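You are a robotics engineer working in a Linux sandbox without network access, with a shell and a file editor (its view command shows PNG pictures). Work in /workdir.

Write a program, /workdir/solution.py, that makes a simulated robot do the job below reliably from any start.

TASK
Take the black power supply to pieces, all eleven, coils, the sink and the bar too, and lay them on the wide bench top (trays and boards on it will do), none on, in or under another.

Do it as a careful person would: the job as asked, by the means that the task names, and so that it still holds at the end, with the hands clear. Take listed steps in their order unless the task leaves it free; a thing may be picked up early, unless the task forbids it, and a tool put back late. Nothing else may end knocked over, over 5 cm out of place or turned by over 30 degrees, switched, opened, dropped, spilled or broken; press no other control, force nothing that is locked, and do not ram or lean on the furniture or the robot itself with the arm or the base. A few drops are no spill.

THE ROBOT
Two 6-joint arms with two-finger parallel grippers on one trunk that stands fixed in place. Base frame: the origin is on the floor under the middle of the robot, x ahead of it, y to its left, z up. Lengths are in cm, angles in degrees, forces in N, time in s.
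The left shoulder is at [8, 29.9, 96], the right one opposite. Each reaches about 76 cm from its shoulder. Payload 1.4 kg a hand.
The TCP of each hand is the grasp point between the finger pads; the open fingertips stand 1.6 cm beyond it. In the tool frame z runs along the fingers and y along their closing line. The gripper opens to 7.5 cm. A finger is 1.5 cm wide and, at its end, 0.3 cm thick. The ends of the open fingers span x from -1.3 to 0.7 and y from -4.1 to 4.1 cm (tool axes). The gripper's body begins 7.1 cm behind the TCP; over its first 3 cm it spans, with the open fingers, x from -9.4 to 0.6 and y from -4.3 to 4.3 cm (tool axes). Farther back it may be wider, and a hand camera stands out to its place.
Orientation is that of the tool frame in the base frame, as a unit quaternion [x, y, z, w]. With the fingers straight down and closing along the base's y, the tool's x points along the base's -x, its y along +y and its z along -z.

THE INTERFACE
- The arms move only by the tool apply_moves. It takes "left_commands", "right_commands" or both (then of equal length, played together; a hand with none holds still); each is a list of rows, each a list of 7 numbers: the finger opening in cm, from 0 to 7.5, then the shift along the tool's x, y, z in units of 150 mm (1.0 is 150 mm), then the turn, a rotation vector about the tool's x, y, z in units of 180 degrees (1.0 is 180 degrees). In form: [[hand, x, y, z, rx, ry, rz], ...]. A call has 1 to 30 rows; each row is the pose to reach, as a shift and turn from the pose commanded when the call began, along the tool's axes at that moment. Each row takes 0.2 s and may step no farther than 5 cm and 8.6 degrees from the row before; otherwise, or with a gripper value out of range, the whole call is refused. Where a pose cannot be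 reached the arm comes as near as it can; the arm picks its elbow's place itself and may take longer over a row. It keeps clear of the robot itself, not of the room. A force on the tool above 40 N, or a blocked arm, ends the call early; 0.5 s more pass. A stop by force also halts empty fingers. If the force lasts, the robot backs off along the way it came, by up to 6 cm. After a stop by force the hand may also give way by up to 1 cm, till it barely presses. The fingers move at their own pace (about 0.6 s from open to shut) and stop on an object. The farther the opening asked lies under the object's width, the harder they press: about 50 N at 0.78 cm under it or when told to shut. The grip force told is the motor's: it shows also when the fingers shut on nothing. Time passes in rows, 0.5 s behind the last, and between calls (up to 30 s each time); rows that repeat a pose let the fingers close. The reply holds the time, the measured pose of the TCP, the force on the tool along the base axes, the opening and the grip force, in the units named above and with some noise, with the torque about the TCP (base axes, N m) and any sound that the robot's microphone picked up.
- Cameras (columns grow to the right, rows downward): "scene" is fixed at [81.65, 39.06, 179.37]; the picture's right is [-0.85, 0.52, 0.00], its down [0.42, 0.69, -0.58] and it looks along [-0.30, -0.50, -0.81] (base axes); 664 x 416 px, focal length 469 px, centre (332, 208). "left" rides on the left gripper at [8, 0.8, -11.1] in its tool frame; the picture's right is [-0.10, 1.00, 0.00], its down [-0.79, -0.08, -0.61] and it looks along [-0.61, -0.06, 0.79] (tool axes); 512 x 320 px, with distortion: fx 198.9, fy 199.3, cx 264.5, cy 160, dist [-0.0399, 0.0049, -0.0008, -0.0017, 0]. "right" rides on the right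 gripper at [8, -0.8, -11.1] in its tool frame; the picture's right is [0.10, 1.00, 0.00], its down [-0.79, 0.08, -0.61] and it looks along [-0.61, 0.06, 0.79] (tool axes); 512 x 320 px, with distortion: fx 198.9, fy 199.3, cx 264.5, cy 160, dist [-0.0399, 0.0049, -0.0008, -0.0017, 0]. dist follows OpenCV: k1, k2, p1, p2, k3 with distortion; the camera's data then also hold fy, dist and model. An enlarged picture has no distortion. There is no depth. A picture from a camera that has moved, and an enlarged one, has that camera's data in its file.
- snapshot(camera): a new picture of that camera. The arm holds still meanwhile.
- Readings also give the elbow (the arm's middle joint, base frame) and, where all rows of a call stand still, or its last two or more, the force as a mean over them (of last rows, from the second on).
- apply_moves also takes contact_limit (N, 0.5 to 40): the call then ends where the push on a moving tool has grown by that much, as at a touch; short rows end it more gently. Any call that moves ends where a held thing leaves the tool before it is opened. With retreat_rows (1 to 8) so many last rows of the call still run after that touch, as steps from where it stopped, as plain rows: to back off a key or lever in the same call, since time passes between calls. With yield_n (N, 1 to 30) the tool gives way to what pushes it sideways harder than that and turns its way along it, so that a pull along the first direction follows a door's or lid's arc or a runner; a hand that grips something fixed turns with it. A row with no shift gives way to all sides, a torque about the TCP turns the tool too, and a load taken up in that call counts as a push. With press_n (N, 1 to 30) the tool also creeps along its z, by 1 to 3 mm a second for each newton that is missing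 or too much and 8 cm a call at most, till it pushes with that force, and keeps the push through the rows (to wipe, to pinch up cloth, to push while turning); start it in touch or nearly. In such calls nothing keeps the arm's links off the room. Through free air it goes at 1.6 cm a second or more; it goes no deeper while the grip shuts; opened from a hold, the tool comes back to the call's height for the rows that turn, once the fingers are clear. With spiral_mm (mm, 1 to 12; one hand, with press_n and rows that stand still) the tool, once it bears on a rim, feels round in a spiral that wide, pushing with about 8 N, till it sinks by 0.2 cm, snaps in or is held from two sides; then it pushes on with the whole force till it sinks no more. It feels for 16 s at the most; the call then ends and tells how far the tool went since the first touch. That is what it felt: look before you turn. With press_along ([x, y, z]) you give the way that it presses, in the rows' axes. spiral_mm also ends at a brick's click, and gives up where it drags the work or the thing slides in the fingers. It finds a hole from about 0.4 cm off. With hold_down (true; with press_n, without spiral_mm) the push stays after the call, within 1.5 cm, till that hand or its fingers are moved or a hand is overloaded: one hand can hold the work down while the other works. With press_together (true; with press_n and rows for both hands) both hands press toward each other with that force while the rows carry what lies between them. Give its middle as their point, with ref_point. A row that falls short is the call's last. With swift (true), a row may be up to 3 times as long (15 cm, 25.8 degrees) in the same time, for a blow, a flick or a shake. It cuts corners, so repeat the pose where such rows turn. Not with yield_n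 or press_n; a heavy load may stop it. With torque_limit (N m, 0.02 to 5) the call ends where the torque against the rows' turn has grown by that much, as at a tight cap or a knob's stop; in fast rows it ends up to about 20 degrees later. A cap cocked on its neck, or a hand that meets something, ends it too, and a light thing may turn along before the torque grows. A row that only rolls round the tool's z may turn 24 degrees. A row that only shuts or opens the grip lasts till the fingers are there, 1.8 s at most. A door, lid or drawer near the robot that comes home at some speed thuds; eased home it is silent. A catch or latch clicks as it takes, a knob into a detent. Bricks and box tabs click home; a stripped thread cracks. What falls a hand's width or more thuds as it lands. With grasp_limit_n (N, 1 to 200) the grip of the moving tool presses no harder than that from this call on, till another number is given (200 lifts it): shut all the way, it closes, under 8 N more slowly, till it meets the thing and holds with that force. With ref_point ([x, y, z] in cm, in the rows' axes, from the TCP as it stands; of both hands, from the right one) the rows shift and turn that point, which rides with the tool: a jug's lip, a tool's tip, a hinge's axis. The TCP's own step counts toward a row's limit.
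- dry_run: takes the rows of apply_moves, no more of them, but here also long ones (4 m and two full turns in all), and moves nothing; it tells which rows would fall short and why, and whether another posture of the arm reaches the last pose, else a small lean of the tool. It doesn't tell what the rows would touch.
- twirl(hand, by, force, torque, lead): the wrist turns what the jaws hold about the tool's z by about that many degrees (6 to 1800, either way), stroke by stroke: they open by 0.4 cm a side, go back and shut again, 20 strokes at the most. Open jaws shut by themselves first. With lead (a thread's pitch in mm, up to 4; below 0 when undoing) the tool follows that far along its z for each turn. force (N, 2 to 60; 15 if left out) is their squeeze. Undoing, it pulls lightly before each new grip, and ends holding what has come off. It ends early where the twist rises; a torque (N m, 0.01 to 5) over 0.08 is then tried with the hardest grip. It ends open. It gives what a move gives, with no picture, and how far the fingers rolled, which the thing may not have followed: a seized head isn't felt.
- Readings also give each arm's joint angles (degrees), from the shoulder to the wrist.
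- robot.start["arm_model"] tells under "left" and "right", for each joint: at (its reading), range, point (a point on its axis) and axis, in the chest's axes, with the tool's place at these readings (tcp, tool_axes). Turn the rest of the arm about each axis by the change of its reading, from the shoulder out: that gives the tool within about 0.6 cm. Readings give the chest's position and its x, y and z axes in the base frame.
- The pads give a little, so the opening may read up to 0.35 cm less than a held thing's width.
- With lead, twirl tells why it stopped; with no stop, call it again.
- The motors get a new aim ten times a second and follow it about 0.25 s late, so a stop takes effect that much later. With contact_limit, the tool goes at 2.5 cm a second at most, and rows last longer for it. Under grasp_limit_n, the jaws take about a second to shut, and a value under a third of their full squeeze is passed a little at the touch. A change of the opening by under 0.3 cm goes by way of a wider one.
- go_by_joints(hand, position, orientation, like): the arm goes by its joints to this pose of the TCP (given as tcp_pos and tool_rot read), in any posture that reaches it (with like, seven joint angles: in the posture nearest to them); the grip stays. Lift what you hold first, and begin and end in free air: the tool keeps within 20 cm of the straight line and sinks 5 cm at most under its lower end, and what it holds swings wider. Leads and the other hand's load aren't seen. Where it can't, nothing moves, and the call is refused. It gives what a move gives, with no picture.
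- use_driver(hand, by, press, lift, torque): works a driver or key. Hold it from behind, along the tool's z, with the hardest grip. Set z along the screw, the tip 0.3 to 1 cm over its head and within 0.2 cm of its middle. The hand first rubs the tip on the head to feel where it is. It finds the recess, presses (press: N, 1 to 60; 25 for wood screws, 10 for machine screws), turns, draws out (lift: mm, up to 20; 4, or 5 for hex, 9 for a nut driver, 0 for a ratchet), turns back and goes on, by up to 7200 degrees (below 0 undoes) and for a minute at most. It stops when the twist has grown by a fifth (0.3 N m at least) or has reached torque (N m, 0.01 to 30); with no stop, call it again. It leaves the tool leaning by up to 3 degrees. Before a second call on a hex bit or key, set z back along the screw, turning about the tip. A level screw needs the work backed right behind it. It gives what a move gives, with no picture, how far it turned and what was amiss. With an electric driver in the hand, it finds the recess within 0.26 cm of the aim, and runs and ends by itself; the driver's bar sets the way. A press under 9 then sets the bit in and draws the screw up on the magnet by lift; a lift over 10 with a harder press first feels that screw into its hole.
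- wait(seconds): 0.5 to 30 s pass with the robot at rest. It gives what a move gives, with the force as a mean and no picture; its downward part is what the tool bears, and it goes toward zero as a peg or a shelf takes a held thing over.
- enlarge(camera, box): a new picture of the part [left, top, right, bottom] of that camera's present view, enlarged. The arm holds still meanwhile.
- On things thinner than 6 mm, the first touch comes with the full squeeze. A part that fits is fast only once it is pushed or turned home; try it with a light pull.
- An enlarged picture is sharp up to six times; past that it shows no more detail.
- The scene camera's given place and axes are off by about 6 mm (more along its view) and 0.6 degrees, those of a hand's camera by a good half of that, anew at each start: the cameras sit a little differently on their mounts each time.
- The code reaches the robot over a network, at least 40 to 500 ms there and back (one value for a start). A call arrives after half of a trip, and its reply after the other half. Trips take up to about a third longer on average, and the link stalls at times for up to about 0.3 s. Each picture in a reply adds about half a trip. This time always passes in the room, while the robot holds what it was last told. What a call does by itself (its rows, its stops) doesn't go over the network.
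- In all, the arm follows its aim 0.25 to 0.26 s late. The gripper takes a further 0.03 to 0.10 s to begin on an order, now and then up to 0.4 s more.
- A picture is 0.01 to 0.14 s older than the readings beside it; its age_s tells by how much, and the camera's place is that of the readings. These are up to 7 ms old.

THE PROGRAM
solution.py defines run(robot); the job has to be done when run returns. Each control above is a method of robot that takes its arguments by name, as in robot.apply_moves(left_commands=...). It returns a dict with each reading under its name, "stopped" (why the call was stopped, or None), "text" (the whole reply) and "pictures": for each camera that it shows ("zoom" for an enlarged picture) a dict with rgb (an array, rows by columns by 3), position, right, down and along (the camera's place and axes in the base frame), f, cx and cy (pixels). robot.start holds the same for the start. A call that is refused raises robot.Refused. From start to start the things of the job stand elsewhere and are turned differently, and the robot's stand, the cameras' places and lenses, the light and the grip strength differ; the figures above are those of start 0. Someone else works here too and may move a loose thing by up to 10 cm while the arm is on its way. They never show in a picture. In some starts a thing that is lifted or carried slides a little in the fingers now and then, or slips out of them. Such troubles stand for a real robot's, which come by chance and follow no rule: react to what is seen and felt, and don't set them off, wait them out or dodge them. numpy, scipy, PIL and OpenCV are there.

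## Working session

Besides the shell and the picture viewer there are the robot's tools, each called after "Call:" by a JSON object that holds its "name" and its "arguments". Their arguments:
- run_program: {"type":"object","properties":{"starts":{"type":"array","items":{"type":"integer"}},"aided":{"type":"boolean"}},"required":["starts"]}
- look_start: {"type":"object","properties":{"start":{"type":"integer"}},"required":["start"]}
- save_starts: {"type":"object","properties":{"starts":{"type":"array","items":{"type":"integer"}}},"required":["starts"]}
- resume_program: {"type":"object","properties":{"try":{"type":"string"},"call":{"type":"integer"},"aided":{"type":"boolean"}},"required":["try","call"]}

Start 0 reads:
time: 0.0
left_tcp_pos: [33.21, 28.66, 99.31]
left_tool_rot: [0.001, 1.0, -0.003, 0.001]
left_ft_force: [-0.4, 0.0, 0.7]
left_wrist_torque: [0.01, 0.0, 0.03]
left_grip_width: 7.51
left_grip_force: 0.0
left_joint angles: [2.3, 9.6, 0.0, 91.2, 79.1, 89.7, 2.2]
left_elbow: [12.3, 29.6, 121.89]
right_tcp_pos: [26.5, -6.76, 99.33]
right_tool_rot: [-0.002, 1.0, 0.0, 0.002]
right_ft_force: [-0.2, -1.3, -0.6]
right_wrist_torque: [0.0, -0.02, -0.02]
right_grip_width: 7.49
right_grip_force: 0.0
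right_joint angles: [43.1, 15.1, 0.0, 84.4, 80.4, 90.1, 42.9]
right_elbow: [12.46, -24.07, 121.49]
chest position: [0.01, -0.01, 96.01]
chest axes: [[1.0, -0.0002, 0.0], [0.0002, 1.0, 0.0], [0.0, 0.0, 1.0]]
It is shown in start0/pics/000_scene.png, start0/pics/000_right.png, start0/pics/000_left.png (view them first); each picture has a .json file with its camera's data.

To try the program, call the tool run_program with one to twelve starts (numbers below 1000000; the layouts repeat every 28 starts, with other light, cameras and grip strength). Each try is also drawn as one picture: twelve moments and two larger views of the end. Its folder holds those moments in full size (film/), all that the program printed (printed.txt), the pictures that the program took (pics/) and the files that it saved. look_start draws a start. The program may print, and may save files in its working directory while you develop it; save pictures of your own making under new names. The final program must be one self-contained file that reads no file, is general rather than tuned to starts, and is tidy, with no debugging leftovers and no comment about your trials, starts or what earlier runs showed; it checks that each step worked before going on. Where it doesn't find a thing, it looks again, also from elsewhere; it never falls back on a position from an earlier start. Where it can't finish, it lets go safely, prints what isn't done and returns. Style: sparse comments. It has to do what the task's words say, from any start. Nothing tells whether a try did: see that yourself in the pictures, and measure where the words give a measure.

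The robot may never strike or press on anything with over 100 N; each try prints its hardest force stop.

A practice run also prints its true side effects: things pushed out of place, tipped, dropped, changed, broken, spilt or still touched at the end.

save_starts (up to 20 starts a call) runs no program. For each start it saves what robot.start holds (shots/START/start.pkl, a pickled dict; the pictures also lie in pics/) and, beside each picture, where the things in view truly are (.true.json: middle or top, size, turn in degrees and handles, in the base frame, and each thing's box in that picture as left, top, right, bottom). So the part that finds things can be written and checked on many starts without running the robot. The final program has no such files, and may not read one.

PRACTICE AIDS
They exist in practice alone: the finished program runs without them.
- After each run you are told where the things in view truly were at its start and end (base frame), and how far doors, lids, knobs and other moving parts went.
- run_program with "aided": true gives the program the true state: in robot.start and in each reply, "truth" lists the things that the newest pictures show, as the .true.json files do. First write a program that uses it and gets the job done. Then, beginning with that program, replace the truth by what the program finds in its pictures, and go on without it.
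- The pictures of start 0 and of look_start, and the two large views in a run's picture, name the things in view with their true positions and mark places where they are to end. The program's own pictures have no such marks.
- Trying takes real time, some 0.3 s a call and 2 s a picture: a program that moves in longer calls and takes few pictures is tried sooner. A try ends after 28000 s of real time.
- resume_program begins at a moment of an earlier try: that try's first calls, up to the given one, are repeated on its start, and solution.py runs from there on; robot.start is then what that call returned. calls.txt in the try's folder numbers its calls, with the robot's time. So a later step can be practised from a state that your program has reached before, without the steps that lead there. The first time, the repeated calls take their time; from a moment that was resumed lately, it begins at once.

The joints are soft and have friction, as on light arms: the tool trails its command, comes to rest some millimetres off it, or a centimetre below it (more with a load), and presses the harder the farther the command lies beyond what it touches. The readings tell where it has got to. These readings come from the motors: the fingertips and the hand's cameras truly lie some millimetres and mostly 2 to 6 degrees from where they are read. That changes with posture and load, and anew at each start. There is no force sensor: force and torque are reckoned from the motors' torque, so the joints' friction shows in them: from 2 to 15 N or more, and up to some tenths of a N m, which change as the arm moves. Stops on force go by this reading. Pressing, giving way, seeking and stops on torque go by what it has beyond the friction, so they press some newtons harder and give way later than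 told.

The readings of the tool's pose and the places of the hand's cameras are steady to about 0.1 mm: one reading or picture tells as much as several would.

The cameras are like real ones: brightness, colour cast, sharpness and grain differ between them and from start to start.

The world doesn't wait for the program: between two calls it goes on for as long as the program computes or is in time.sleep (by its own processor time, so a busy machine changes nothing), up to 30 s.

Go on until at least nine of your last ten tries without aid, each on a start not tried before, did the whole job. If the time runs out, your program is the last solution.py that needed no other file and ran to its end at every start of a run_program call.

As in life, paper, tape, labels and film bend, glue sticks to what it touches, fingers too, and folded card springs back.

```bash
cd /workdir; ls -laR . | head -60; cat start0/pics/*.json; nproc; free -g; python3 -c "import cv2,scipy,numpy,sys;print(cv2.__version__,scipy.__version__,numpy.__version__,sys.version)"; pip list 2>/dev/null
```

```text
.:
total 16
drwxr-xr-x  4 agent agent 4096 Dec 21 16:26 .
drwxr-xr-x 22 root  root  4096 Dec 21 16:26 ..
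drwxr-xr-x  2 agent agent 4096 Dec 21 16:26 pics
drwxr-xr-x  3 agent agent 4096 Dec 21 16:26 start0

./pics:
total 8
drwxr-xr-x 2 agent agent 4096 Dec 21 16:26 .
drwxr-xr-x 4 agent agent 4096 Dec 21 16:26 ..

./start0:
total 12
drwxr-xr-x 3 agent agent 4096 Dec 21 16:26 .
drwxr-xr-x 4 agent agent 4096 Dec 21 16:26 ..
drwxr-xr-x 2 agent agent 4096 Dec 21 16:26 pics

./start0/pics:
total 904
drwxr-xr-x 2 agent agent   4096 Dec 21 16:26 .
drwxr-xr-x 3 agent agent   4096 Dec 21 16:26 ..
-rw-r--r-- 1 agent agent    274 Jan  1  1970 000_left.json
-rw-r--r-- 1 agent agent 221151 Jan  1  1970 000_left.png
-rw-r--r-- 1 agent agent    276 Jan  1  1970 000_right.json
-rw-r--r-- 1 agent agent 215710 Jan  1  1970 000_right.png
-rw-r--r-- 1 agent agent    196 Jan  1  1970 000_scene.json
-rw-r--r-- 1 agent agent 466366 Jan  1  1970 000_scene.png
{"position": [25.2, 29.6, 110.39], "right": [0.0994, 0.995, -0.0058], "down": [0.7862, -0.075, 0.6134], "along": [0.6099, -0.0656, -0.7897], "f": 198.9, "cx": 264.5, "cy": 160.0, "fy": 199.3, "dist": [-0.0399, 0.0049, -0.0008, -0.0017, 0], "model": "radial", "age_s": 0.032}{"position": [18.44, -7.63, 110.34], "right": [-0.1005, 0.995, -0.0013], "down": [0.7845, 0.0801, 0.6149], "along": [0.6119, 0.0609, -0.7886], "f": 198.9, "cx": 264.5, "cy": 160.0, "fy": 199.3, "dist": [-0.0399, 0.0049, -0.0008, -0.0017, 0], "model": "radial", "age_s": 0.025}{"position": [81.65, 39.06, 179.37], "right": [-0.8549, 0.5187, 0.0], "down": [0.4209, 0.6937, -0.5844], "along": [-0.3032, -0.4996, -0.8115], "f": 468.7, "cx": 332.0, "cy": 208.0, "age_s": 0.065}2
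               total        used        free      shared  buff/cache   available
Mem:               3           0           3           0           0           3
Swap:              0           0           0
4.12.0 1.16.1 2.3.5 3.13.15 (main, Aug  5 2026, 12:25:43) [GCC 15.3.0]
```

View /workdir/start0/pics/000_scene.png

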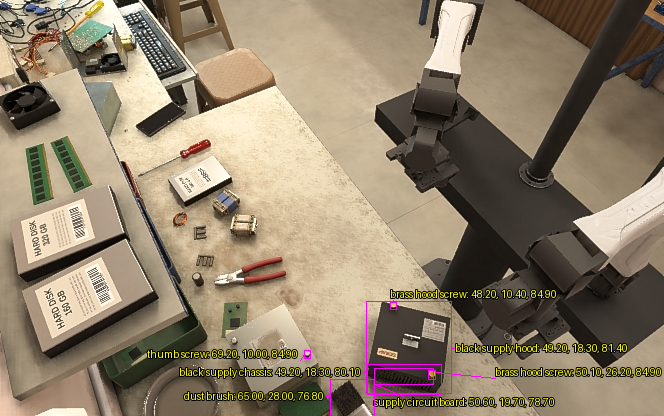

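View /workdir/start0/pics/000_right.png

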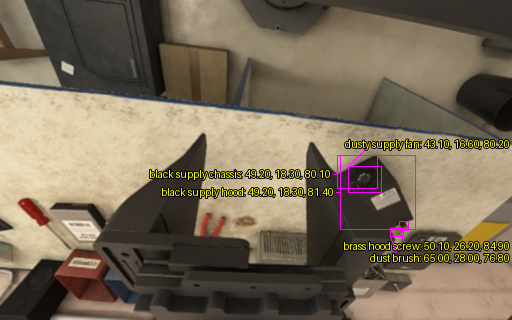

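View /workdir/start0/pics/000_left.png

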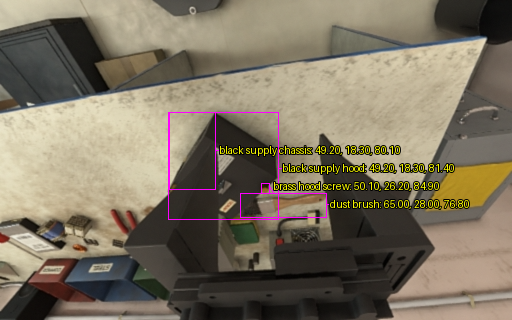

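Call:
{"name": "save_starts", "arguments": {"starts": [0,1,2,3,4,5,6,7,8,9,10,11,12,13,14,15,16,17,18,19]}}

```text
shots/0: start.pkl, pics/000_scene.true.json, pics/000_right.true.json, pics/000_left.true.json
shots/1: start.pkl, pics/000_scene.true.json, pics/000_right.true.json, pics/000_left.true.json
shots/2: start.pkl, pics/000_scene.true.json, pics/000_right.true.json, pics/000_left.true.json
shots/3: start.pkl, pics/000_scene.true.json, pics/000_right.true.json, pics/000_left.true.json
shots/4: start.pkl, pics/000_scene.true.json, pics/000_right.true.json, pics/000_left.true.json
shots/5: start.pkl, pics/000_scene.true.json, pics/000_right.true.json, pics/000_left.true.json
shots/6: start.pkl, pics/000_scene.true.json, pics/000_right.true.json, pics/000_left.true.json
shots/7: start.pkl, pics/000_scene.true.json, pics/000_right.true.json, pics/000_left.true.json
shots/8: start.pkl, pics/000_scene.true.json, pics/000_right.true.json, pics/000_left.true.json
shots/9: start.pkl, pics/000_scene.true.json, pics/000_right.true.json, pics/000_left.true.json
shots/10: start.pkl, pics/000_scene.true.json, pics/000_right.true.json, pics/000_left.true.json
shots/11: start.pkl, pics/000_scene.true.json, pics/000_right.true.json, pics/000_left.true.json
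shots/12: start.pkl, pics/000_scene.true.json, pics/000_right.true.json, pics/000_left.true.json
shots/13: start.pkl, pics/000_scene.true.json, pics/000_right.true.json, pics/000_left.true.json
shots/14: start.pkl, pics/000_scene.true.json, pics/000_right.true.json, pics/000_left.true.json
shots/15: start.pkl, pics/000_scene.true.json, pics/000_right.true.json, pics/000_left.true.json
shots/16: start.pkl, pics/000_scene.true.json, pics/000_right.true.json, pics/000_left.true.json
shots/17: start.pkl, pics/000_scene.true.json, pics/000_right.true.json, pics/000_left.true.json
shots/18: start.pkl, pics/000_scene.true.json, pics/000_right.true.json, pics/000_left.true.json
shots/19: start.pkl, pics/000_scene.true.json, pics/000_right.true.json, pics/000_left.true.json
```

Call:
{"name": "look_start", "arguments": {"start": 1}}

```text
time: 0.0
left_tcp_pos: [28.62, 17.02, 99.43]
left_tool_rot: [0.002, 1.0, 0.004, -0.003]
left_ft_force: [0.5, 0.0, -0.8]
left_wrist_torque: [-0.02, -0.03, 0.01]
left_grip_width: 7.51
left_grip_force: 0.0
left_joint angles: [25.9, 6.6, 0.0, 94.4, 79.6, 90.3, 25.7]
left_elbow: [10.55, 27.55, 122.01]
right_tcp_pos: [31.43, -11.46, 99.34]
right_tool_rot: [-0.001, 1.0, -0.001, 0.004]
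right_ft_force: [0.5, 0.4, 0.1]
right_wrist_torque: [0.03, 0.01, 0.01]
right_grip_width: 7.48
right_grip_force: 0.0
right_joint angles: [32.0, 17.4, 0.0, 81.4, 81.0, 90.3, 31.9]
right_elbow: [14.52, -24.86, 121.1]
chest position: [-0.01, 0.01, 96.0]
chest axes: [[1.0, -0.0002, 0.0], [0.0002, 1.0, 0.0], [0.0, 0.0, 1.0]]
pictures: runs/002_start1/pics/000_scene.png, runs/002_start1/pics/000_right.png, runs/002_start1/pics/000_left.png
```

```bash
cd /workdir; ls -R shots/0 runs; cat shots/0/pics/000_scene.true.json; echo; cat shots/0/pics/000_left.true.json; echo; cat shots/0/pics/000_right.true.json; python3 -c "
import pickle
d=pickle.load(open('shots/0/start.pkl','rb'))
for k,v in d.items():
    if k!='pictures': print(k,':',v)
    else:
        for c,p in v.items(): print(c,{a:(b if a!='rgb' else b.shape) for a,b in p.items()})
"
```

```text
runs:
002_start1

runs/002_start1:
pics

runs/002_start1/pics:
000_left.json
000_left.png
000_right.json
000_right.png
000_scene.json
000_scene.png

shots/0:
pics
start.pkl

shots/0/pics:
000_left.json
000_left.png
000_left.true.json
000_right.json
000_right.png
000_right.true.json
000_scene.json
000_scene.png
000_scene.true.json
{"time_s": 0.0, "things": [{"name": "wide bench top", "top": [55.0, -7.0, 76.0], "size": [124.0, 38.0], "yaw": -90.0}, {"name": "black supply chassis", "centre": [49.2, 18.3, 80.1], "size": [14.5, 14.0, 8.3], "yaw": -46.0, "tilt": 0, "foot_top_z": [76.0, 84.3], "box": [367, 364, 441, 394]}, {"name": "supply circuit board", "centre": [50.6, 19.7, 78.7], "size": [13.6, 6.8, 3.8], "yaw": -46.0, "tilt": 0, "foot_top_z": [76.8, 80.6], "box": [374, 368, 433, 384]}, {"name": "dusty supply fan", "centre": [43.1, 16.6, 80.2], "size": [8.0, 2.5, 8.0], "yaw": -46.0, "tilt": 0, "foot_top_z": [76.2, 84.2]}, {"name":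 "black supply hood", "centre": [49.2, 18.3, 81.4], "size": [15.0, 14.0, 10.3], "yaw": -46.0, "tilt": 0, "foot_top_z": [76.3, 86.6], "box": [366, 301, 451, 393]}, {"name": "brass hood screw", "centre": [50.1, 26.2, 84.9], "size": [1.3, 1.3, 2.2], "yaw": -46.0, "tilt": 0, "foot_top_z": [83.8, 86.0], "box": [428, 370, 435, 379]}, {"name": "brass hood screw", "centre": [48.2, 10.4, 84.9], "size": [1.3, 1.3, 2.2], "yaw": -46.0, "tilt": 0, "foot_top_z": [83.8, 86.0], "box": [390, 302, 396, 309]}, {"name": "dust brush", "centre": [65.0, 28.0, 76.8], "size": [22.0, 5.1, 1.7], "yaw": -86.0, "tilt": 0, "foot_top_z": [76.0, 77.7], "handles": [[64.6, 34.4, 76.8]], "box": [330, 379, 374, 416]}, {"name": "thumb screw", "centre": [69.2, 10.0, 84.9], "size": [1.2, 1.2, 1.8], "yaw": -90.0, "tilt": 0, "foot_top_z": [84.0, 85.8], "box": [304, 350, 310, 358]}]}
{"time_s": 0.0, "things": [{"name": "wide bench top", "top": [55.0, -7.0, 76.0], "size": [124.0, 38.0], "yaw": -90.0}, {"name": "black supply chassis", "centre": [49.2, 18.3, 80.1], "size": [14.5, 14.0, 8.3], "yaw": -46.0, "tilt": 0, "foot_top_z": [76.0, 84.3], "box": [169, 112, 215, 189]}, {"name": "supply circuit board", "centre": [50.6, 19.7, 78.7], "size": [13.6, 6.8, 3.8], "yaw": -46.0, "tilt": 0, "foot_top_z": [76.8, 80.6]}, {"name": "dusty supply fan", "centre": [43.1, 16.6, 80.2], "size": [8.0, 2.5, 8.0], "yaw": -46.0, "tilt": 0, "foot_top_z": [76.2, 84.2]}, {"name": "black supply hood", "centre": [49.2, 18.3, 81.4], "size": [15.0, 14.0, 10.3], "yaw": -46.0, "tilt": 0, "foot_top_z": [76.3, 86.6], "box": [168, 112, 278, 219]}, {"name": "brass hood screw", "centre": [50.1, 26.2, 84.9], "size": [1.3, 1.3, 2.2], "yaw": -46.0, "tilt": 0, "foot_top_z": [83.8, 86.0], "box": [261, 183, 269, 193]}, {"name": "brass hood screw", "centre":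 [48.2, 10.4, 84.9], "size": [1.3, 1.3, 2.2], "yaw": -46.0, "tilt": 0, "foot_top_z": [83.8, 86.0]}, {"name": "dust brush", "centre": [65.0, 28.0, 76.8], "size": [22.0, 5.1, 1.7], "yaw": -86.0, "tilt": 0, "foot_top_z": [76.0, 77.7], "handles": [[64.6, 34.4, 76.8]], "box": [240, 193, 326, 217]}, {"name": "thumb screw", "centre": [69.2, 10.0, 84.9], "size": [1.2, 1.2, 1.8], "yaw": -90.0, "tilt": 0, "foot_top_z": [84.0, 85.8]}]}
{"time_s": 0.0, "things": [{"name": "wide bench top", "top": [55.0, -7.0, 76.0], "size": [124.0, 38.0], "yaw": -90.0}, {"name": "black supply chassis", "centre": [49.2, 18.3, 80.1], "size": [14.5, 14.0, 8.3], "yaw": -46.0, "tilt": 0, "foot_top_z": [76.0, 84.3], "box": [337, 155, 377, 188]}, {"name": "supply circuit board", "centre": [50.6, 19.7, 78.7], "size": [13.6, 6.8, 3.8], "yaw": -46.0, "tilt": 0, "foot_top_z": [76.8, 80.6]}, {"name": "dusty supply fan", "centre": [43.1, 16.6, 80.2], "size": [8.0, 2.5, 8.0], "yaw": -46.0, "tilt": 0, "foot_top_z": [76.2, 84.2], "box": [348, 166, 381, 192]}, {"name": "black supply hood", "centre": [49.2, 18.3, 81.4], "size": [15.0, 14.0, 10.3], "yaw": -46.0, "tilt": 0, "foot_top_z": [76.3, 86.6], "box": [340, 155, 415, 229]}, {"name": "brass hood screw", "centre": [50.1, 26.2, 84.9], "size": [1.3, 1.3, 2.2], "yaw": -46.0, "tilt": 0, "foot_top_z": [83.8, 86.0], "box": [399, 221, 408, 230]}, {"name": "brass hood screw", "centre": [48.2, 10.4, 84.9], "size": [1.3, 1.3, 2.2], "yaw": -46.0, "tilt": 0, "foot_top_z": [83.8, 86.0]}, {"name": "dust brush", "centre": [65.0, 28.0, 76.8], "size": [22.0, 5.1, 1.7], "yaw": -86.0, "tilt": 0, "foot_top_z": [76.0, 77.7], "handles": [[64.6, 34.4, 76.8]], "box": [390, 228, 403, 236]}, {"name": "thumb screw", "centre": [69.2, 10.0, 84.9], "size": [1.2, 1.2, 1.8], "yaw": -90.0, "tilt":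 0, "foot_top_z": [84.0, 85.8]}]}stopped : None
text : time: 0.0
left_tcp_pos: [33.21, 28.66, 99.31]
left_tool_rot: [0.001, 1.0, -0.003, 0.001]
left_ft_force: [-0.4, 0.0, 0.7]
left_wrist_torque: [0.01, 0.0, 0.03]
left_grip_width: 7.51
left_grip_force: 0.0
left_joint angles: [2.3, 9.6, 0.0, 91.2, 79.1, 89.7, 2.2]
left_elbow: [12.3, 29.6, 121.89]
right_tcp_pos: [26.5, -6.76, 99.33]
right_tool_rot: [-0.002, 1.0, 0.0, 0.002]
right_ft_force: [-0.2, -1.3, -0.6]
right_wrist_torque: [0.0, -0.02, -0.02]
right_grip_width: 7.49
right_grip_force: 0.0
right_joint angles: [43.1, 15.1, 0.0, 84.4, 80.4, 90.1, 42.9]
right_elbow: [12.46, -24.07, 121.49]
chest position: [0.01, -0.01, 96.01]
chest axes: [[1.0, -0.0002, 0.0], [0.0002, 1.0, 0.0], [0.0, 0.0, 1.0]]
time : 0.0
left_tcp_pos : [33.21, 28.66, 99.31]
left_tool_rot : [0.001, 1.0, -0.003, 0.001]
left_ft_force : [-0.4, 0.0, 0.7]
left_wrist_torque : [0.01, 0.0, 0.03]
left_grip_width : 7.51
left_grip_force : 0.0
left_joint angles : [2.3, 9.6, 0.0, 91.2, 79.1, 89.7, 2.2]
left_elbow : [12.3, 29.6, 121.89]
right_tcp_pos : [26.5, -6.76, 99.33]
right_tool_rot : [-0.002, 1.0, 0.0, 0.002]
right_ft_force : [-0.2, -1.3, -0.6]
right_wrist_torque : [0.0, -0.02, -0.02]
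right_grip_width : 7.49
right_grip_force : 0.0
right_joint angles : [43.1, 15.1, 0.0, 84.4, 80.4, 90.1, 42.9]
right_elbow : [12.46, -24.07, 121.49]
chest position : [0.01, -0.01, 96.01]
chest axes : [[1.0, -0.0002, 0.0], [0.0002, 1.0, 0.0], [0.0, 0.0, 1.0]]
scene {'position': array([ 81.65,  39.06, 179.37]), 'right': array([-0.8549,  0.5187,  0.    ]), 'down': array([ 0.4209,  0.6937, -0.5844]), 'along': array([-0.3032, -0.4996, -0.8115]), 'f': 468.7, 'cx': 332.0, 'cy': 208.0, 'age_s': 0.065, 'rgb': (416, 664, 3)}
right {'position': array([ 18.44,  -7.63, 110.34]), 'right': array([-0.1005,  0.995 , -0.0013]), 'down': array([0.7845, 0.0801, 0.6149]), 'along': array([ 0.6119,  0.0609, -0.7886]), 'f': 198.9, 'cx': 264.5, 'cy': 160.0, 'fy': 199.3, 'dist': array([-0.0399,  0.0049, -0.0008, -0.0017,  0.    ]), 'model': 'radial', 'age_s': 0.025, 'rgb': (320, 512, 3)}
left {'position': array([ 25.2 ,  29.6 , 110.39]), 'right': array([ 0.0994,  0.995 , -0.0058]), 'down': array([ 0.7862, -0.075 ,  0.6134]), 'along': array([ 0.6099, -0.0656, -0.7897]), 'f': 198.9, 'cx': 264.5, 'cy': 160.0, 'fy': 199.3, 'dist': array([-0.0399,  0.0049, -0.0008, -0.0017,  0.    ]), 'model': 'radial', 'age_s': 0.032, 'rgb': (320, 512, 3)}
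arm_model : {'left': {'at': [2.25, 9.6, 0.0, 91.18, 79.12, 89.7, 2.21], 'range': [[-148.0, 173.0], [-88.0, 118.0], [0.0, 0.0], [2.0, 175.0], [-88.0, 88.0], [2.0, 178.0], [-118.0, 118.0]], 'point': [[6.0, 30.0, -4.09], [8.0, 29.92, 0.0], [8.0, 29.92, 0.0], [12.4, 29.75, 26.03], [37.57, 28.75, 27.34], [41.53, 28.6, 19.95], [37.59, 28.74, 16.41]], 'axis': [[0.0, 0.0, -1.0], [0.0393, 0.9992, 0.0], [0.0, 0.0, 0.0], [0.0393, 0.9992, 0.0], [0.0393, 0.9992, 0.0], [0.9992, -0.0393, 0.0016], [-0.0014, 0.0053, 1.0]], 'slides': [False, False, False, False, False, False, False], 'tcp': [33.2, 28.67, 3.3], 'tool_axes': [[-1.0, 0.0009, -0.0014], [0.0009, 1.0, -0.0053], [0.0014, -0.0053, -1.0]]}, 'right': {'at': [43.13, 15.06, 0.0, 84.41, 80.36, 90.15, 42.9], 'range': [[-148.0, 173.0], [-88.0, 118.0], [0.0, 0.0], [2.0, 175.0], [-88.0, 88.0], [2.0, 178.0], [-118.0, 118.0]], 'point': [[6.0, -30.0, -4.09], [7.46, -28.63, 0.0], [7.46, -28.63, 0.0], [12.47, -23.94, 25.49], [30.82, -6.74, 27.38], [33.72, -4.03, 19.99], [30.85, -6.73, 16.45]], 'axis': [[0.0, 0.0, 1.0], [-0.6836, 0.7298, 0.0], [0.0, 0.0, 0.0], [-0.6836, 0.7298, 0.0], [-0.6836, 0.7298, 0.0], [-0.7298, -0.6836, -0.0029], [0.0039, 0.0001, -1.0]], 'slides': [False, False, False, False, False, False, False], 'tcp': [26.51, -6.75, 3.33], 'tool_axes': [[-1.0, -0.004, -0.0039], [-0.004, 1.0, 0.0001], [0.0039, 0.0001, -1.0]]}}
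```

View /workdir/runs/002_start1/pics/000_scene.png

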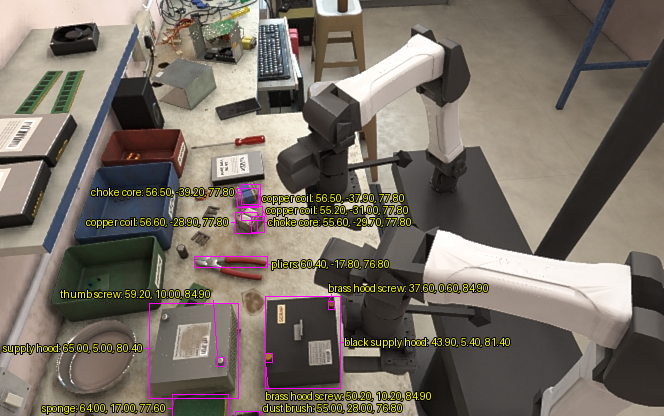

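Call:
{"name": "save_starts", "arguments": {"starts": [20,21,22,23,24,25,26,27,28,29,30,31,32,33,34,35,36,37,38,39]}}

```text
shots/20: start.pkl, pics/000_scene.true.json, pics/000_right.true.json, pics/000_left.true.json
shots/21: start.pkl, pics/000_scene.true.json, pics/000_right.true.json, pics/000_left.true.json
shots/22: start.pkl, pics/000_scene.true.json, pics/000_right.true.json, pics/000_left.true.json
shots/23: start.pkl, pics/000_scene.true.json, pics/000_right.true.json, pics/000_left.true.json
shots/24: start.pkl, pics/000_scene.true.json, pics/000_right.true.json, pics/000_left.true.json
shots/25: start.pkl, pics/000_scene.true.json, pics/000_right.true.json, pics/000_left.true.json
shots/26: start.pkl, pics/000_scene.true.json, pics/000_right.true.json, pics/000_left.true.json
shots/27: start.pkl, pics/000_scene.true.json, pics/000_right.true.json, pics/000_left.true.json
shots/28: start.pkl, pics/000_scene.true.json, pics/000_right.true.json, pics/000_left.true.json
shots/29: start.pkl, pics/000_scene.true.json, pics/000_right.true.json, pics/000_left.true.json
shots/30: start.pkl, pics/000_scene.true.json, pics/000_right.true.json, pics/000_left.true.json
shots/31: start.pkl, pics/000_scene.true.json, pics/000_right.true.json, pics/000_left.true.json
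shots/32: start.pkl, pics/000_scene.true.json, pics/000_right.true.json, pics/000_left.true.json
shots/33: start.pkl, pics/000_scene.true.json, pics/000_right.true.json, pics/000_left.true.json
shots/34: start.pkl, pics/000_scene.true.json, pics/000_right.true.json, pics/000_left.true.json
shots/35: start.pkl, pics/000_scene.true.json, pics/000_right.true.json, pics/000_left.true.json
shots/36: start.pkl, pics/000_scene.true.json, pics/000_right.true.json, pics/000_left.true.json
shots/37: start.pkl, pics/000_scene.true.json, pics/000_right.true.json, pics/000_left.true.json
shots/38: start.pkl, pics/000_scene.true.json, pics/000_right.true.json, pics/000_left.true.json
shots/39: start.pkl, pics/000_scene.true.json, pics/000_right.true.json, pics/000_left.true.json
```

```bash
cd /workdir; mkdir -p dev viz; cat > dev/mont.py <<'E'
import sys,cv2,numpy as np
def mont(ims,cols,out,labels=None,scale=1):
    ims=[cv2.imread(i) if isinstance(i,str) else i for i in ims]
    if scale!=1: ims=[cv2.resize(i,None,fx=scale,fy=scale,interpolation=cv2.INTER_CUBIC if scale>1 else cv2.INTER_AREA) for i in ims]
    h=max(i.shape[0] for i in ims);w=max(i.shape[1] for i in ims)
    rows=(len(ims)+cols-1)//cols
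    M=np.zeros((rows*h,cols*w,3),np.uint8)
    for k,i in enumerate(ims):
        y,x=k//cols*h,k%cols*w
        M[y:y+i.shape[0],x:x+i.shape[1]]=i
        if labels: cv2.putText(M,str(labels[k]),(x+4,y+16),0,0.55,(0,255,255),2)
    cv2.imwrite(out,M)
if __name__=='__main__':
    out=sys.argv[1];cols=int(sys.argv[2]);sc=float(sys.argv[3]);fs=sys.argv[4:]
    mont(fs,cols,out,[f.split('/')[-1] for f in fs],sc)
E
python3 -c "
import sys;sys.path.insert(0,'dev')
from mont import *
mont([f'shots/{s}/pics/000_scene.png' for s in range(0,9)],3,'viz/a.png',list(range(9)))
mont([f'shots/{s}/pics/000_scene.png' for s in range(9,18)],3,'viz/b.png',list(range(9,18)))
import json
for s in range(40):
    try: t=json.load(open(f'shots/{s}/pics/000_scene.true.json'))['things']
    except: continue
    c=json.load(open(f'shots/{s}/pics/000_scene.json'))
    print(s,[(x.get('centre',x.get('top')),x['yaw']) for x in t if x['name'] in('black supply chassis','wide bench top')],c['position'],c['f'])
"
```

```text
0 [([55.0, -7.0, 76.0], -90.0), ([49.2, 18.3, 80.1], -46.0)] [81.65, 39.06, 179.37] 468.7
1 [([45.0, -7.0, 76.0], -90.0), ([43.9, 5.4, 80.1], -91.0)] [41.57, 43.3, 164.57] 430.3
2 [([50.0, -2.0, 76.0], -90.0), ([45.1, 5.7, 80.1], -43.0)] [84.52, 15.54, 181.78] 537.1
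3 [([44.4, -4.1, 80.1], -34.0)] [71.97, 15.62, 180.22] 501.3
4 [([45.0, -12.0, 76.0], -90.0), ([34.6, 15.9, 80.1], -77.0)] [-22.24, 11.48, 194.19] 502.7
5 [([50.0, -12.0, 76.0], -90.0), ([40.2, 12.9, 80.1], -94.0)] [82.39, 20.14, 189.13] 520.7
6 [([50.0, -7.0, 76.0], -90.0), ([47.5, 5.8, 80.1], -73.0)] [64.0, 33.49, 172.84] 427.8
7 [([45.0, 3.0, 76.0], -90.0), ([40.8, 10.0, 80.1], -77.0)] [83.83, -117.74, 176.31] 313.3
8 [([60.0, -2.0, 76.0], -90.0), ([50.9, 13.9, 80.1], -40.0)] [83.09, 55.8, 208.35] 570.0
9 [([60.0, -2.0, 76.0], -90.0), ([52.4, 22.4, 80.1], -116.0)] [-53.65, 15.03, 138.22] 539.4
10 [([39.7, 1.1, 80.1], -64.0)] [-25.89, -162.23, 170.41] 571.5
11 [([50.0, -2.0, 76.0], -90.0), ([44.5, 23.5, 80.1], -94.0)] [60.97, -137.28, 176.38] 295.1
12 [([55.0, -2.0, 76.0], -90.0), ([49.9, 18.1, 80.1], -29.0)] [89.94, -141.98, 159.73] 322.4
13 [([55.0, -2.0, 76.0], -90.0), ([46.1, 5.3, 80.1], -69.0)] [90.85, 6.35, 186.45] 480.1
14 [([55.0, -7.0, 76.0], -90.0), ([46.4, -1.6, 80.1], -89.0)] [67.41, 35.09, 164.64] 504.1
15 [([60.0, -7.0, 76.0], -90.0), ([48.3, -0.8, 80.1], -83.0)] [-7.28, -173.74, 183.07] 571.5
16 [([50.0, -12.0, 76.0], -90.0), ([42.8, -2.7, 80.1], -26.0)] [77.43, 11.58, 181.02] 511.0
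17 [([60.0, -7.0, 76.0], -90.0), ([49.5, 3.4, 80.1], -95.0)] [72.58, 17.69, 188.84] 460.3
18 [([65.0, 3.0, 76.0], -90.0), ([53.8, 22.9, 80.1], -72.0)] [102.67, 25.0, 187.78] 508.0
19 [([50.0, -2.0, 76.0], -90.0), ([44.3, 13.4, 80.1], -129.0)] [79.22, 21.18, 187.48] 521.1
20 [([60.0, -12.0, 76.0], -90.0), ([50.1, 8.0, 80.1], -88.0)] [-4.56, 2.39, 188.69] 481.4
21 [([60.0, -7.0, 76.0], -90.0), ([56.0, 15.0, 80.1], -103.0)] [29.42, 53.96, 158.44] 438.0
22 [([65.0, -12.0, 76.0], -90.0), ([52.6, 10.7, 80.1], -100.0)] [75.54, 21.93, 194.0] 430.1
23 [([50.0, -7.0, 76.0], -90.0), ([39.4, 6.5, 80.1], -53.0)] [74.03, 31.69, 173.6] 491.2
24 [([55.0, -17.0, 76.0], -90.0), ([47.7, -1.2, 80.1], -110.0)] [29.03, 67.09, 181.22] 571.5
25 [([60.0, -17.0, 76.0], -90.0), ([54.0, 8.0, 80.1], -100.0)] [95.57, 16.14, 184.83] 508.8
26 [([45.0, -7.0, 76.0], -90.0), ([37.7, 15.7, 80.1], -88.0)] [-33.86, 15.17, 174.13] 571.5
27 [([50.0, -2.0, 76.0], -90.0), ([37.9, 10.2, 80.1], -91.0)] [-36.07, 18.18, 166.05] 571.5
28 [([55.0, -7.0, 76.0], -90.0), ([49.2, 18.3, 80.1], -46.0)] [30.2, -132.84, 186.35] 338.8
29 [([45.0, -7.0, 76.0], -90.0), ([43.9, 5.4, 80.1], -91.0)] [80.57, 15.75, 179.33] 504.2
30 [([45.1, 5.7, 80.1], -43.0)] [40.05, 25.46, 183.34] 360.1
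31 [([44.4, -4.1, 80.1], -34.0)] [66.77, 23.53, 174.86] 467.0
32 [([45.0, -12.0, 76.0], -90.0), ([34.6, 15.9, 80.1], -77.0)] [80.02, -153.81, 157.61] 328.5
33 [([50.0, -12.0, 76.0], -90.0), ([40.2, 12.9, 80.1], -94.0)] [76.85, 28.66, 181.5] 480.8
34 [([50.0, -7.0, 76.0], -90.0), ([47.5, 5.8, 80.1], -73.0)] [70.74, 32.52, 171.5] 446.5
35 [([45.0, 3.0, 76.0], -90.0), ([40.8, 10.0, 80.1], -77.0)] [51.97, -143.71, 160.29] 331.2
36 [([60.0, -2.0, 76.0], -90.0), ([50.9, 13.9, 80.1], -40.0)] [-30.86, -159.48, 170.33] 571.5
37 [([60.0, -2.0, 76.0], -90.0), ([52.4, 22.4, 80.1], -116.0)] [20.09, 57.81, 163.96] 432.4
38 [([50.0, 3.0, 76.0], -90.0), ([39.7, 1.1, 80.1], -64.0)] [50.62, -137.89, 168.96] 326.6
39 [([50.0, -2.0, 76.0], -90.0), ([44.5, 23.5, 80.1], -94.0)] [-11.59, 7.03, 196.22] 534.1
```

View /workdir/viz/a.png

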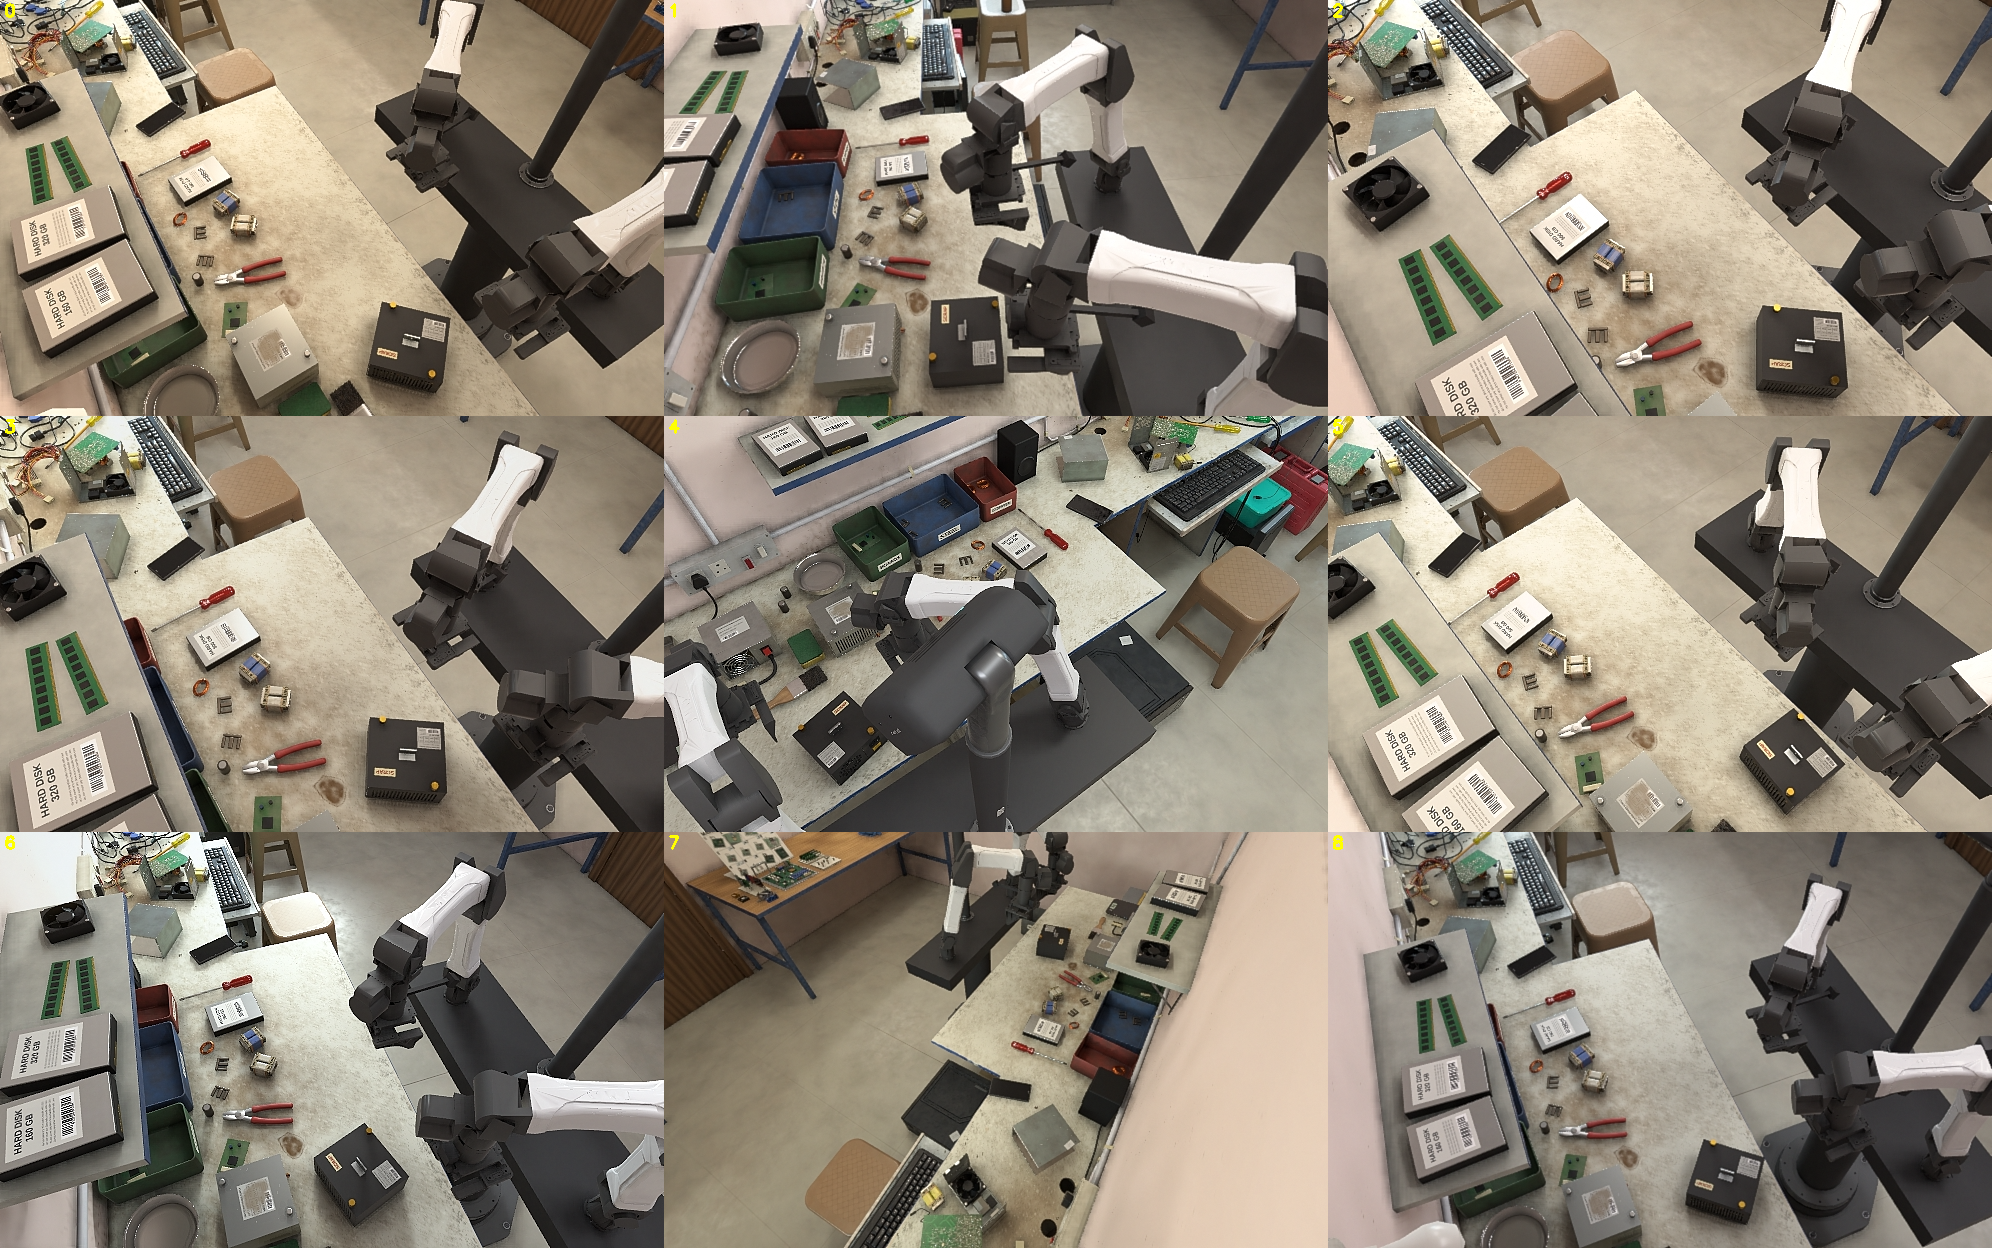

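```bash
cd /workdir; python3 -c "
import json,numpy as np,collections
allt=collections.defaultdict(list)
for s in range(40):
  T={}
  for c in ('scene','left','right'):
    for x in json.load(open(f'shots/{s}/pics/000_{c}.true.json'))['things']:
        T[(x['name'],tuple(x.get('centre',x.get('top',[]))))]=x
  b=[x for x in T.values() if x['name']=='wide bench top']
  for x in T.values():
    allt[x['name']].append((s,x,b[0]['top'] if b else None))
for n,l in allt.items():
    print(n,len(l),{k:v for k,v in l[0][1].items() if k not in('box','name')},l[0][2])
print()
for s,x,b in allt['black supply chassis']:
    if s<28: print(s,None if b is None else np.round(np.array(x['centre'])-b,1),x['yaw'],b)
"
```

```text
wide bench top 36 {'top': [55.0, -7.0, 76.0], 'size': [124.0, 38.0], 'yaw': -90.0} [55.0, -7.0, 76.0]
black supply chassis 40 {'centre': [49.2, 18.3, 80.1], 'size': [14.5, 14.0, 8.3], 'yaw': -46.0, 'tilt': 0, 'foot_top_z': [76.0, 84.3]} [55.0, -7.0, 76.0]
supply circuit board 8 {'centre': [50.6, 19.7, 78.7], 'size': [13.6, 6.8, 3.8], 'yaw': -46.0, 'tilt': 0, 'foot_top_z': [76.8, 80.6]} [55.0, -7.0, 76.0]
dusty supply fan 39 {'centre': [43.1, 16.6, 80.2], 'size': [8.0, 2.5, 8.0], 'yaw': -46.0, 'tilt': 0, 'foot_top_z': [76.2, 84.2]} [55.0, -7.0, 76.0]
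black supply hood 40 {'centre': [49.2, 18.3, 81.4], 'size': [15.0, 14.0, 10.3], 'yaw': -46.0, 'tilt': 0, 'foot_top_z': [76.3, 86.6]} [55.0, -7.0, 76.0]
brass hood screw 76 {'centre': [50.1, 26.2, 84.9], 'size': [1.3, 1.3, 2.2], 'yaw': -46.0, 'tilt': 0, 'foot_top_z': [83.8, 86.0]} [55.0, -7.0, 76.0]
dust brush 23 {'centre': [65.0, 28.0, 76.8], 'size': [22.0, 5.1, 1.7], 'yaw': -86.0, 'tilt': 0, 'foot_top_z': [76.0, 77.7], 'handles': [[64.6, 34.4, 76.8]]} [55.0, -7.0, 76.0]
thumb screw 21 {'centre': [69.2, 10.0, 84.9], 'size': [1.2, 1.2, 1.8], 'yaw': -90.0, 'tilt': 0, 'foot_top_z': [84.0, 85.8]} [55.0, -7.0, 76.0]
pliers 16 {'centre': [60.4, -17.8, 76.8], 'size': [17.3, 4.0, 1.6], 'yaw': -15.0, 'tilt': 1, 'foot_top_z': [75.8, 77.7], 'handles': [[56.7, -16.0, 76.7]]} [45.0, -7.0, 76.0]
choke core 26 {'centre': [55.6, -29.7, 77.8], 'size': [3.9, 2.2, 5.1], 'yaw': -125.0, 'tilt': 90, 'foot_top_z': [76.7, 78.9]} [45.0, -7.0, 76.0]
copper coil 51 {'centre': [56.6, -28.9, 77.8], 'size': [2.4, 3.6, 5.1], 'yaw': -125.0, 'tilt': 90, 'foot_top_z': [76.0, 79.6]} [45.0, -7.0, 76.0]
supply hood 11 {'centre': [65.0, 5.0, 80.4], 'size': [15.1, 14.0, 8.1], 'yaw': -90.0, 'tilt': 0, 'foot_top_z': [76.4, 84.5]} [45.0, -7.0, 76.0]
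sponge 8 {'centre': [64.0, 17.0, 77.6], 'corners': [[68.5, 14.0, 78.9], [68.5, 20.0, 76.3], [59.5, 20.0, 76.3], [59.5, 14.0, 76.3]], 'top_z': 79.2} [45.0, -7.0, 76.0]
steel yoke 15 {'centre': [63.1, -26.5, 77.8], 'size': [3.9, 2.2, 1.1], 'yaw': -125.0, 'tilt': 90, 'foot_top_z': [76.7, 78.9]} [50.0, -2.0, 76.0]
scrap scale tare button 5 {'centre': [55.4, 41.0, 77.9], 'handles': [[55.4, 41.0, 78.1]], 'moves': 'slides', 'axis': [0.0, 0.0, -1.0], 'now': -0.0, 'shut_open': [0.0, 0.2]} [45.0, -12.0, 76.0]
mended supply connector 4 {'centre': [62.5, 31.0, 76.5], 'size': [5.2, 1.0, 2.0], 'yaw': 0.0, 'tilt': 90, 'foot_top_z': [76.0, 77.0]} [45.0, -12.0, 76.0]
start bridge 4 {'centre': [62.5, 33.0, 76.5], 'size': [5.2, 1.0, 2.0], 'yaw': 0.0, 'tilt': 90, 'foot_top_z': [76.0, 77.0]} [45.0, -12.0, 76.0]
sleeved loom 5 {'centre': [63.9, 24.6, 76.8], 'corners': [[68.0, 21.6, 77.5], [62.5, 30.0, 76.5], [62.5, 30.0, 76.5], [64.9, 21.7, 77.0]], 'top_z': 77.5} [45.0, -12.0, 76.0]
supply rocker switch 4 {'centre': [67.4, 21.6, 80.6], 'moves': 'turns', 'axis': [0.0, -1.0, 0.0], 'pivot': [67.6, 21.6, 80.6], 'now': -11.0, 'shut_open': [-11.0, 11.0]} [45.0, -12.0, 76.0]
supply fan wheel 2 {'centre': [69.3, 28.9, 80.3], 'moves': 'turns', 'axis': [1.0, 0.0, 0.0], 'pivot': [69.5, 28.9, 80.3], 'now': 0.0, 'shut_open': [0.0, 360.0]} [45.0, -12.0, 76.0]
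scrap scale 1 {'centre': [64.0, 46.5, 76.9], 'size': [17.0, 22.0, 1.8], 'yaw': -90.0, 'tilt': 0, 'foot_top_z': [76.0, 77.8]} [45.0, -12.0, 76.0]
dead supply board 6 {'centre': [64.5, 15.0, 79.2], 'size': [12.0, 11.0, 5.5], 'yaw': -90.0, 'tilt': 0, 'foot_top_z': [76.5, 82.0]} [45.0, 3.0, 76.0]
dead power supply 1 {'centre': [64.5, 15.0, 80.1], 'size': [14.5, 14.9, 8.3], 'yaw': -90.0, 'tilt': 0, 'foot_top_z': [76.0, 84.3]} [45.0, 3.0, 76.0]

0 [-5.8 25.3  4.1] -46.0 [55.0, -7.0, 76.0]
1 [-1.1 12.4  4.1] -91.0 [45.0, -7.0, 76.0]
2 [-4.9  7.7  4.1] -43.0 [50.0, -2.0, 76.0]
3 None -34.0 None
4 [-10.4  27.9   4.1] -77.0 [45.0, -12.0, 76.0]
5 [-9.8 24.9  4.1] -94.0 [50.0, -12.0, 76.0]
6 [-2.5 12.8  4.1] -73.0 [50.0, -7.0, 76.0]
7 [-4.2  7.   4.1] -77.0 [45.0, 3.0, 76.0]
8 [-9.1 15.9  4.1] -40.0 [60.0, -2.0, 76.0]
9 [-7.6 24.4  4.1] -116.0 [60.0, -2.0, 76.0]
10 None -64.0 None
11 [-5.5 25.5  4.1] -94.0 [50.0, -2.0, 76.0]
12 [-5.1 20.1  4.1] -29.0 [55.0, -2.0, 76.0]
13 [-8.9  7.3  4.1] -69.0 [55.0, -2.0, 76.0]
14 [-8.6  5.4  4.1] -89.0 [55.0, -7.0, 76.0]
15 [-11.7   6.2   4.1] -83.0 [60.0, -7.0, 76.0]
16 [-7.2  9.3  4.1] -26.0 [50.0, -12.0, 76.0]
17 [-10.5  10.4   4.1] -95.0 [60.0, -7.0, 76.0]
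18 [-11.2  19.9   4.1] -72.0 [65.0, 3.0, 76.0]
19 [-5.7 15.4  4.1] -129.0 [50.0, -2.0, 76.0]
20 [-9.9 20.   4.1] -88.0 [60.0, -12.0, 76.0]
21 [-4.  22.   4.1] -103.0 [60.0, -7.0, 76.0]
22 [-12.4  22.7   4.1] -100.0 [65.0, -12.0, 76.0]
23 [-10.6  13.5   4.1] -53.0 [50.0, -7.0, 76.0]
24 [-7.3 15.8  4.1] -110.0 [55.0, -17.0, 76.0]
25 [-6.  25.   4.1] -100.0 [60.0, -17.0, 76.0]
26 [-7.3 22.7  4.1] -88.0 [45.0, -7.0, 76.0]
27 [-12.1  12.2   4.1] -91.0 [50.0, -2.0, 76.0]
```

```bash
cd /workdir; cat > dev/lib0.py <<'E'
import numpy as np, cv2, pickle, time
from scipy.spatial.transform import Rotation as Rot
np.set_printoptions(precision=2,suppress=True,linewidth=200)
def down(yaw,pitch=0,roll=0):
    return (Rot.from_euler('z',yaw,degrees=True)*Rot.from_euler('y',180,degrees=True)*Rot.from_euler('y',pitch,degrees=True)*Rot.from_euler('x',roll,degrees=True)).as_matrix()
class Arm:
    def __init__(s,robot,side):
        s.robot=robot;s.side=side;s.r=robot.start
        s.p,s.R=s.meas();s.g=min(7.5,s.r[side+'_grip_width'])
    def meas(s):
        return np.array(s.r[s.side+'_tcp_pos']),Rot.from_quat(s.r[s.side+'_tool_rot']).as_matrix()
    def go(s,p=None,R=None,g=None,step=3.0,rstep=8.0,hold=1,**kw):
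        p=s.p if p is None else np.array(p,float);R=s.R if R is None else R;g=s.g if g is None else g
        rv=Rot.from_matrix(s.R.T@R).as_rotvec()
        n=max(1,int(np.ceil(max(np.linalg.norm(p-s.p)/step,np.degrees(np.linalg.norm(rv))/rstep))))
        P=[(s.p+(p-s.p)*k/n,s.R@Rot.from_rotvec(rv*k/n).as_matrix()) for k in range(1,n+1)]
        P+=[P[-1]]*hold
        while P:
            c,P=P[:20],P[20:]
            rows=[[g,*(s.R.T@(a-s.p)/15),*(Rot.from_matrix(s.R.T@b).as_rotvec()/np.pi)] for a,b in c]
            s.r=s.robot.apply_moves(**{s.side+'_commands':[[float(v) for v in r] for r in rows]},**kw)
            s.p,s.R=c[-1];s.g=g
            if s.r['stopped']:
                print('STOP',s.r['stopped']);s.p,s.R=s.meas();break
        mp,mR=s.meas()
        print('t',s.r['time'],'cmd',s.p,'err',mp-s.p,np.degrees(Rot.from_matrix(mR@s.R.T).as_rotvec()),'F',s.r[s.side+'_ft_force'],'w',s.r[s.side+'_grip_width'],'J',s.r[s.side+'_joint angles'])
        return s.r
def find(r,name):
    return [t for t in r['truth'] if t['name']==name] if isinstance(r['truth'],list) else [t for t in r['truth']['things'] if t['name']==name]
E
cat dev/lib0.py > solution.py; cat >> solution.py <<'E'
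def run(robot):
    print(type(robot.start['truth']),robot.start['truth'])
    print([a for a in dir(robot) if not a.startswith('_')])
    h=find(robot.start,'black supply hood')[0]
    c=np.array(h['centre'])
    L=Arm(robot,'left');Rr=Arm(robot,'right')
    r=Rr.go([25,-35,100])
    print(r['text']);print(r.keys(),r['pictures'].keys())
    r=L.go([c[0]-4,c[1],102],down(0,25))
    print(r['text'])
    r=robot.snapshot(camera='left');print(r['text'],r.keys())
    r=robot.enlarge(camera='left',box=[190,60,350,160]);print(r['text'],{k:(v if k!='rgb' else v.shape) for k,v in r['pictures']['zoom'].items()})
    L.go([c[0]+2,c[1],98],down(0,0))
    robot.snapshot(camera='left')
    r=robot.enlarge(camera='left',box=[160,30,370,200]);print(r['text'],{k:(v if k!='rgb' else v.shape) for k,v in r['pictures']['zoom'].items()})
    L.go([c[0]+2,c[1],98],down(0,-25))
    robot.snapshot(camera='left')
    r=robot.enlarge(camera='left',box=[0,0,512,320]);print(r['text'],{k:(v if k!='rgb' else v.shape) for k,v in r['pictures']['zoom'].items()})
    r=robot.enlarge(camera='scene',box=[350,290,470,400]);print(r['text'],{k:(v if k!='rgb' else v.shape) for k,v in r['pictures']['zoom'].items()})
    print(r['truth'])
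E
```

```text
(no output)
```

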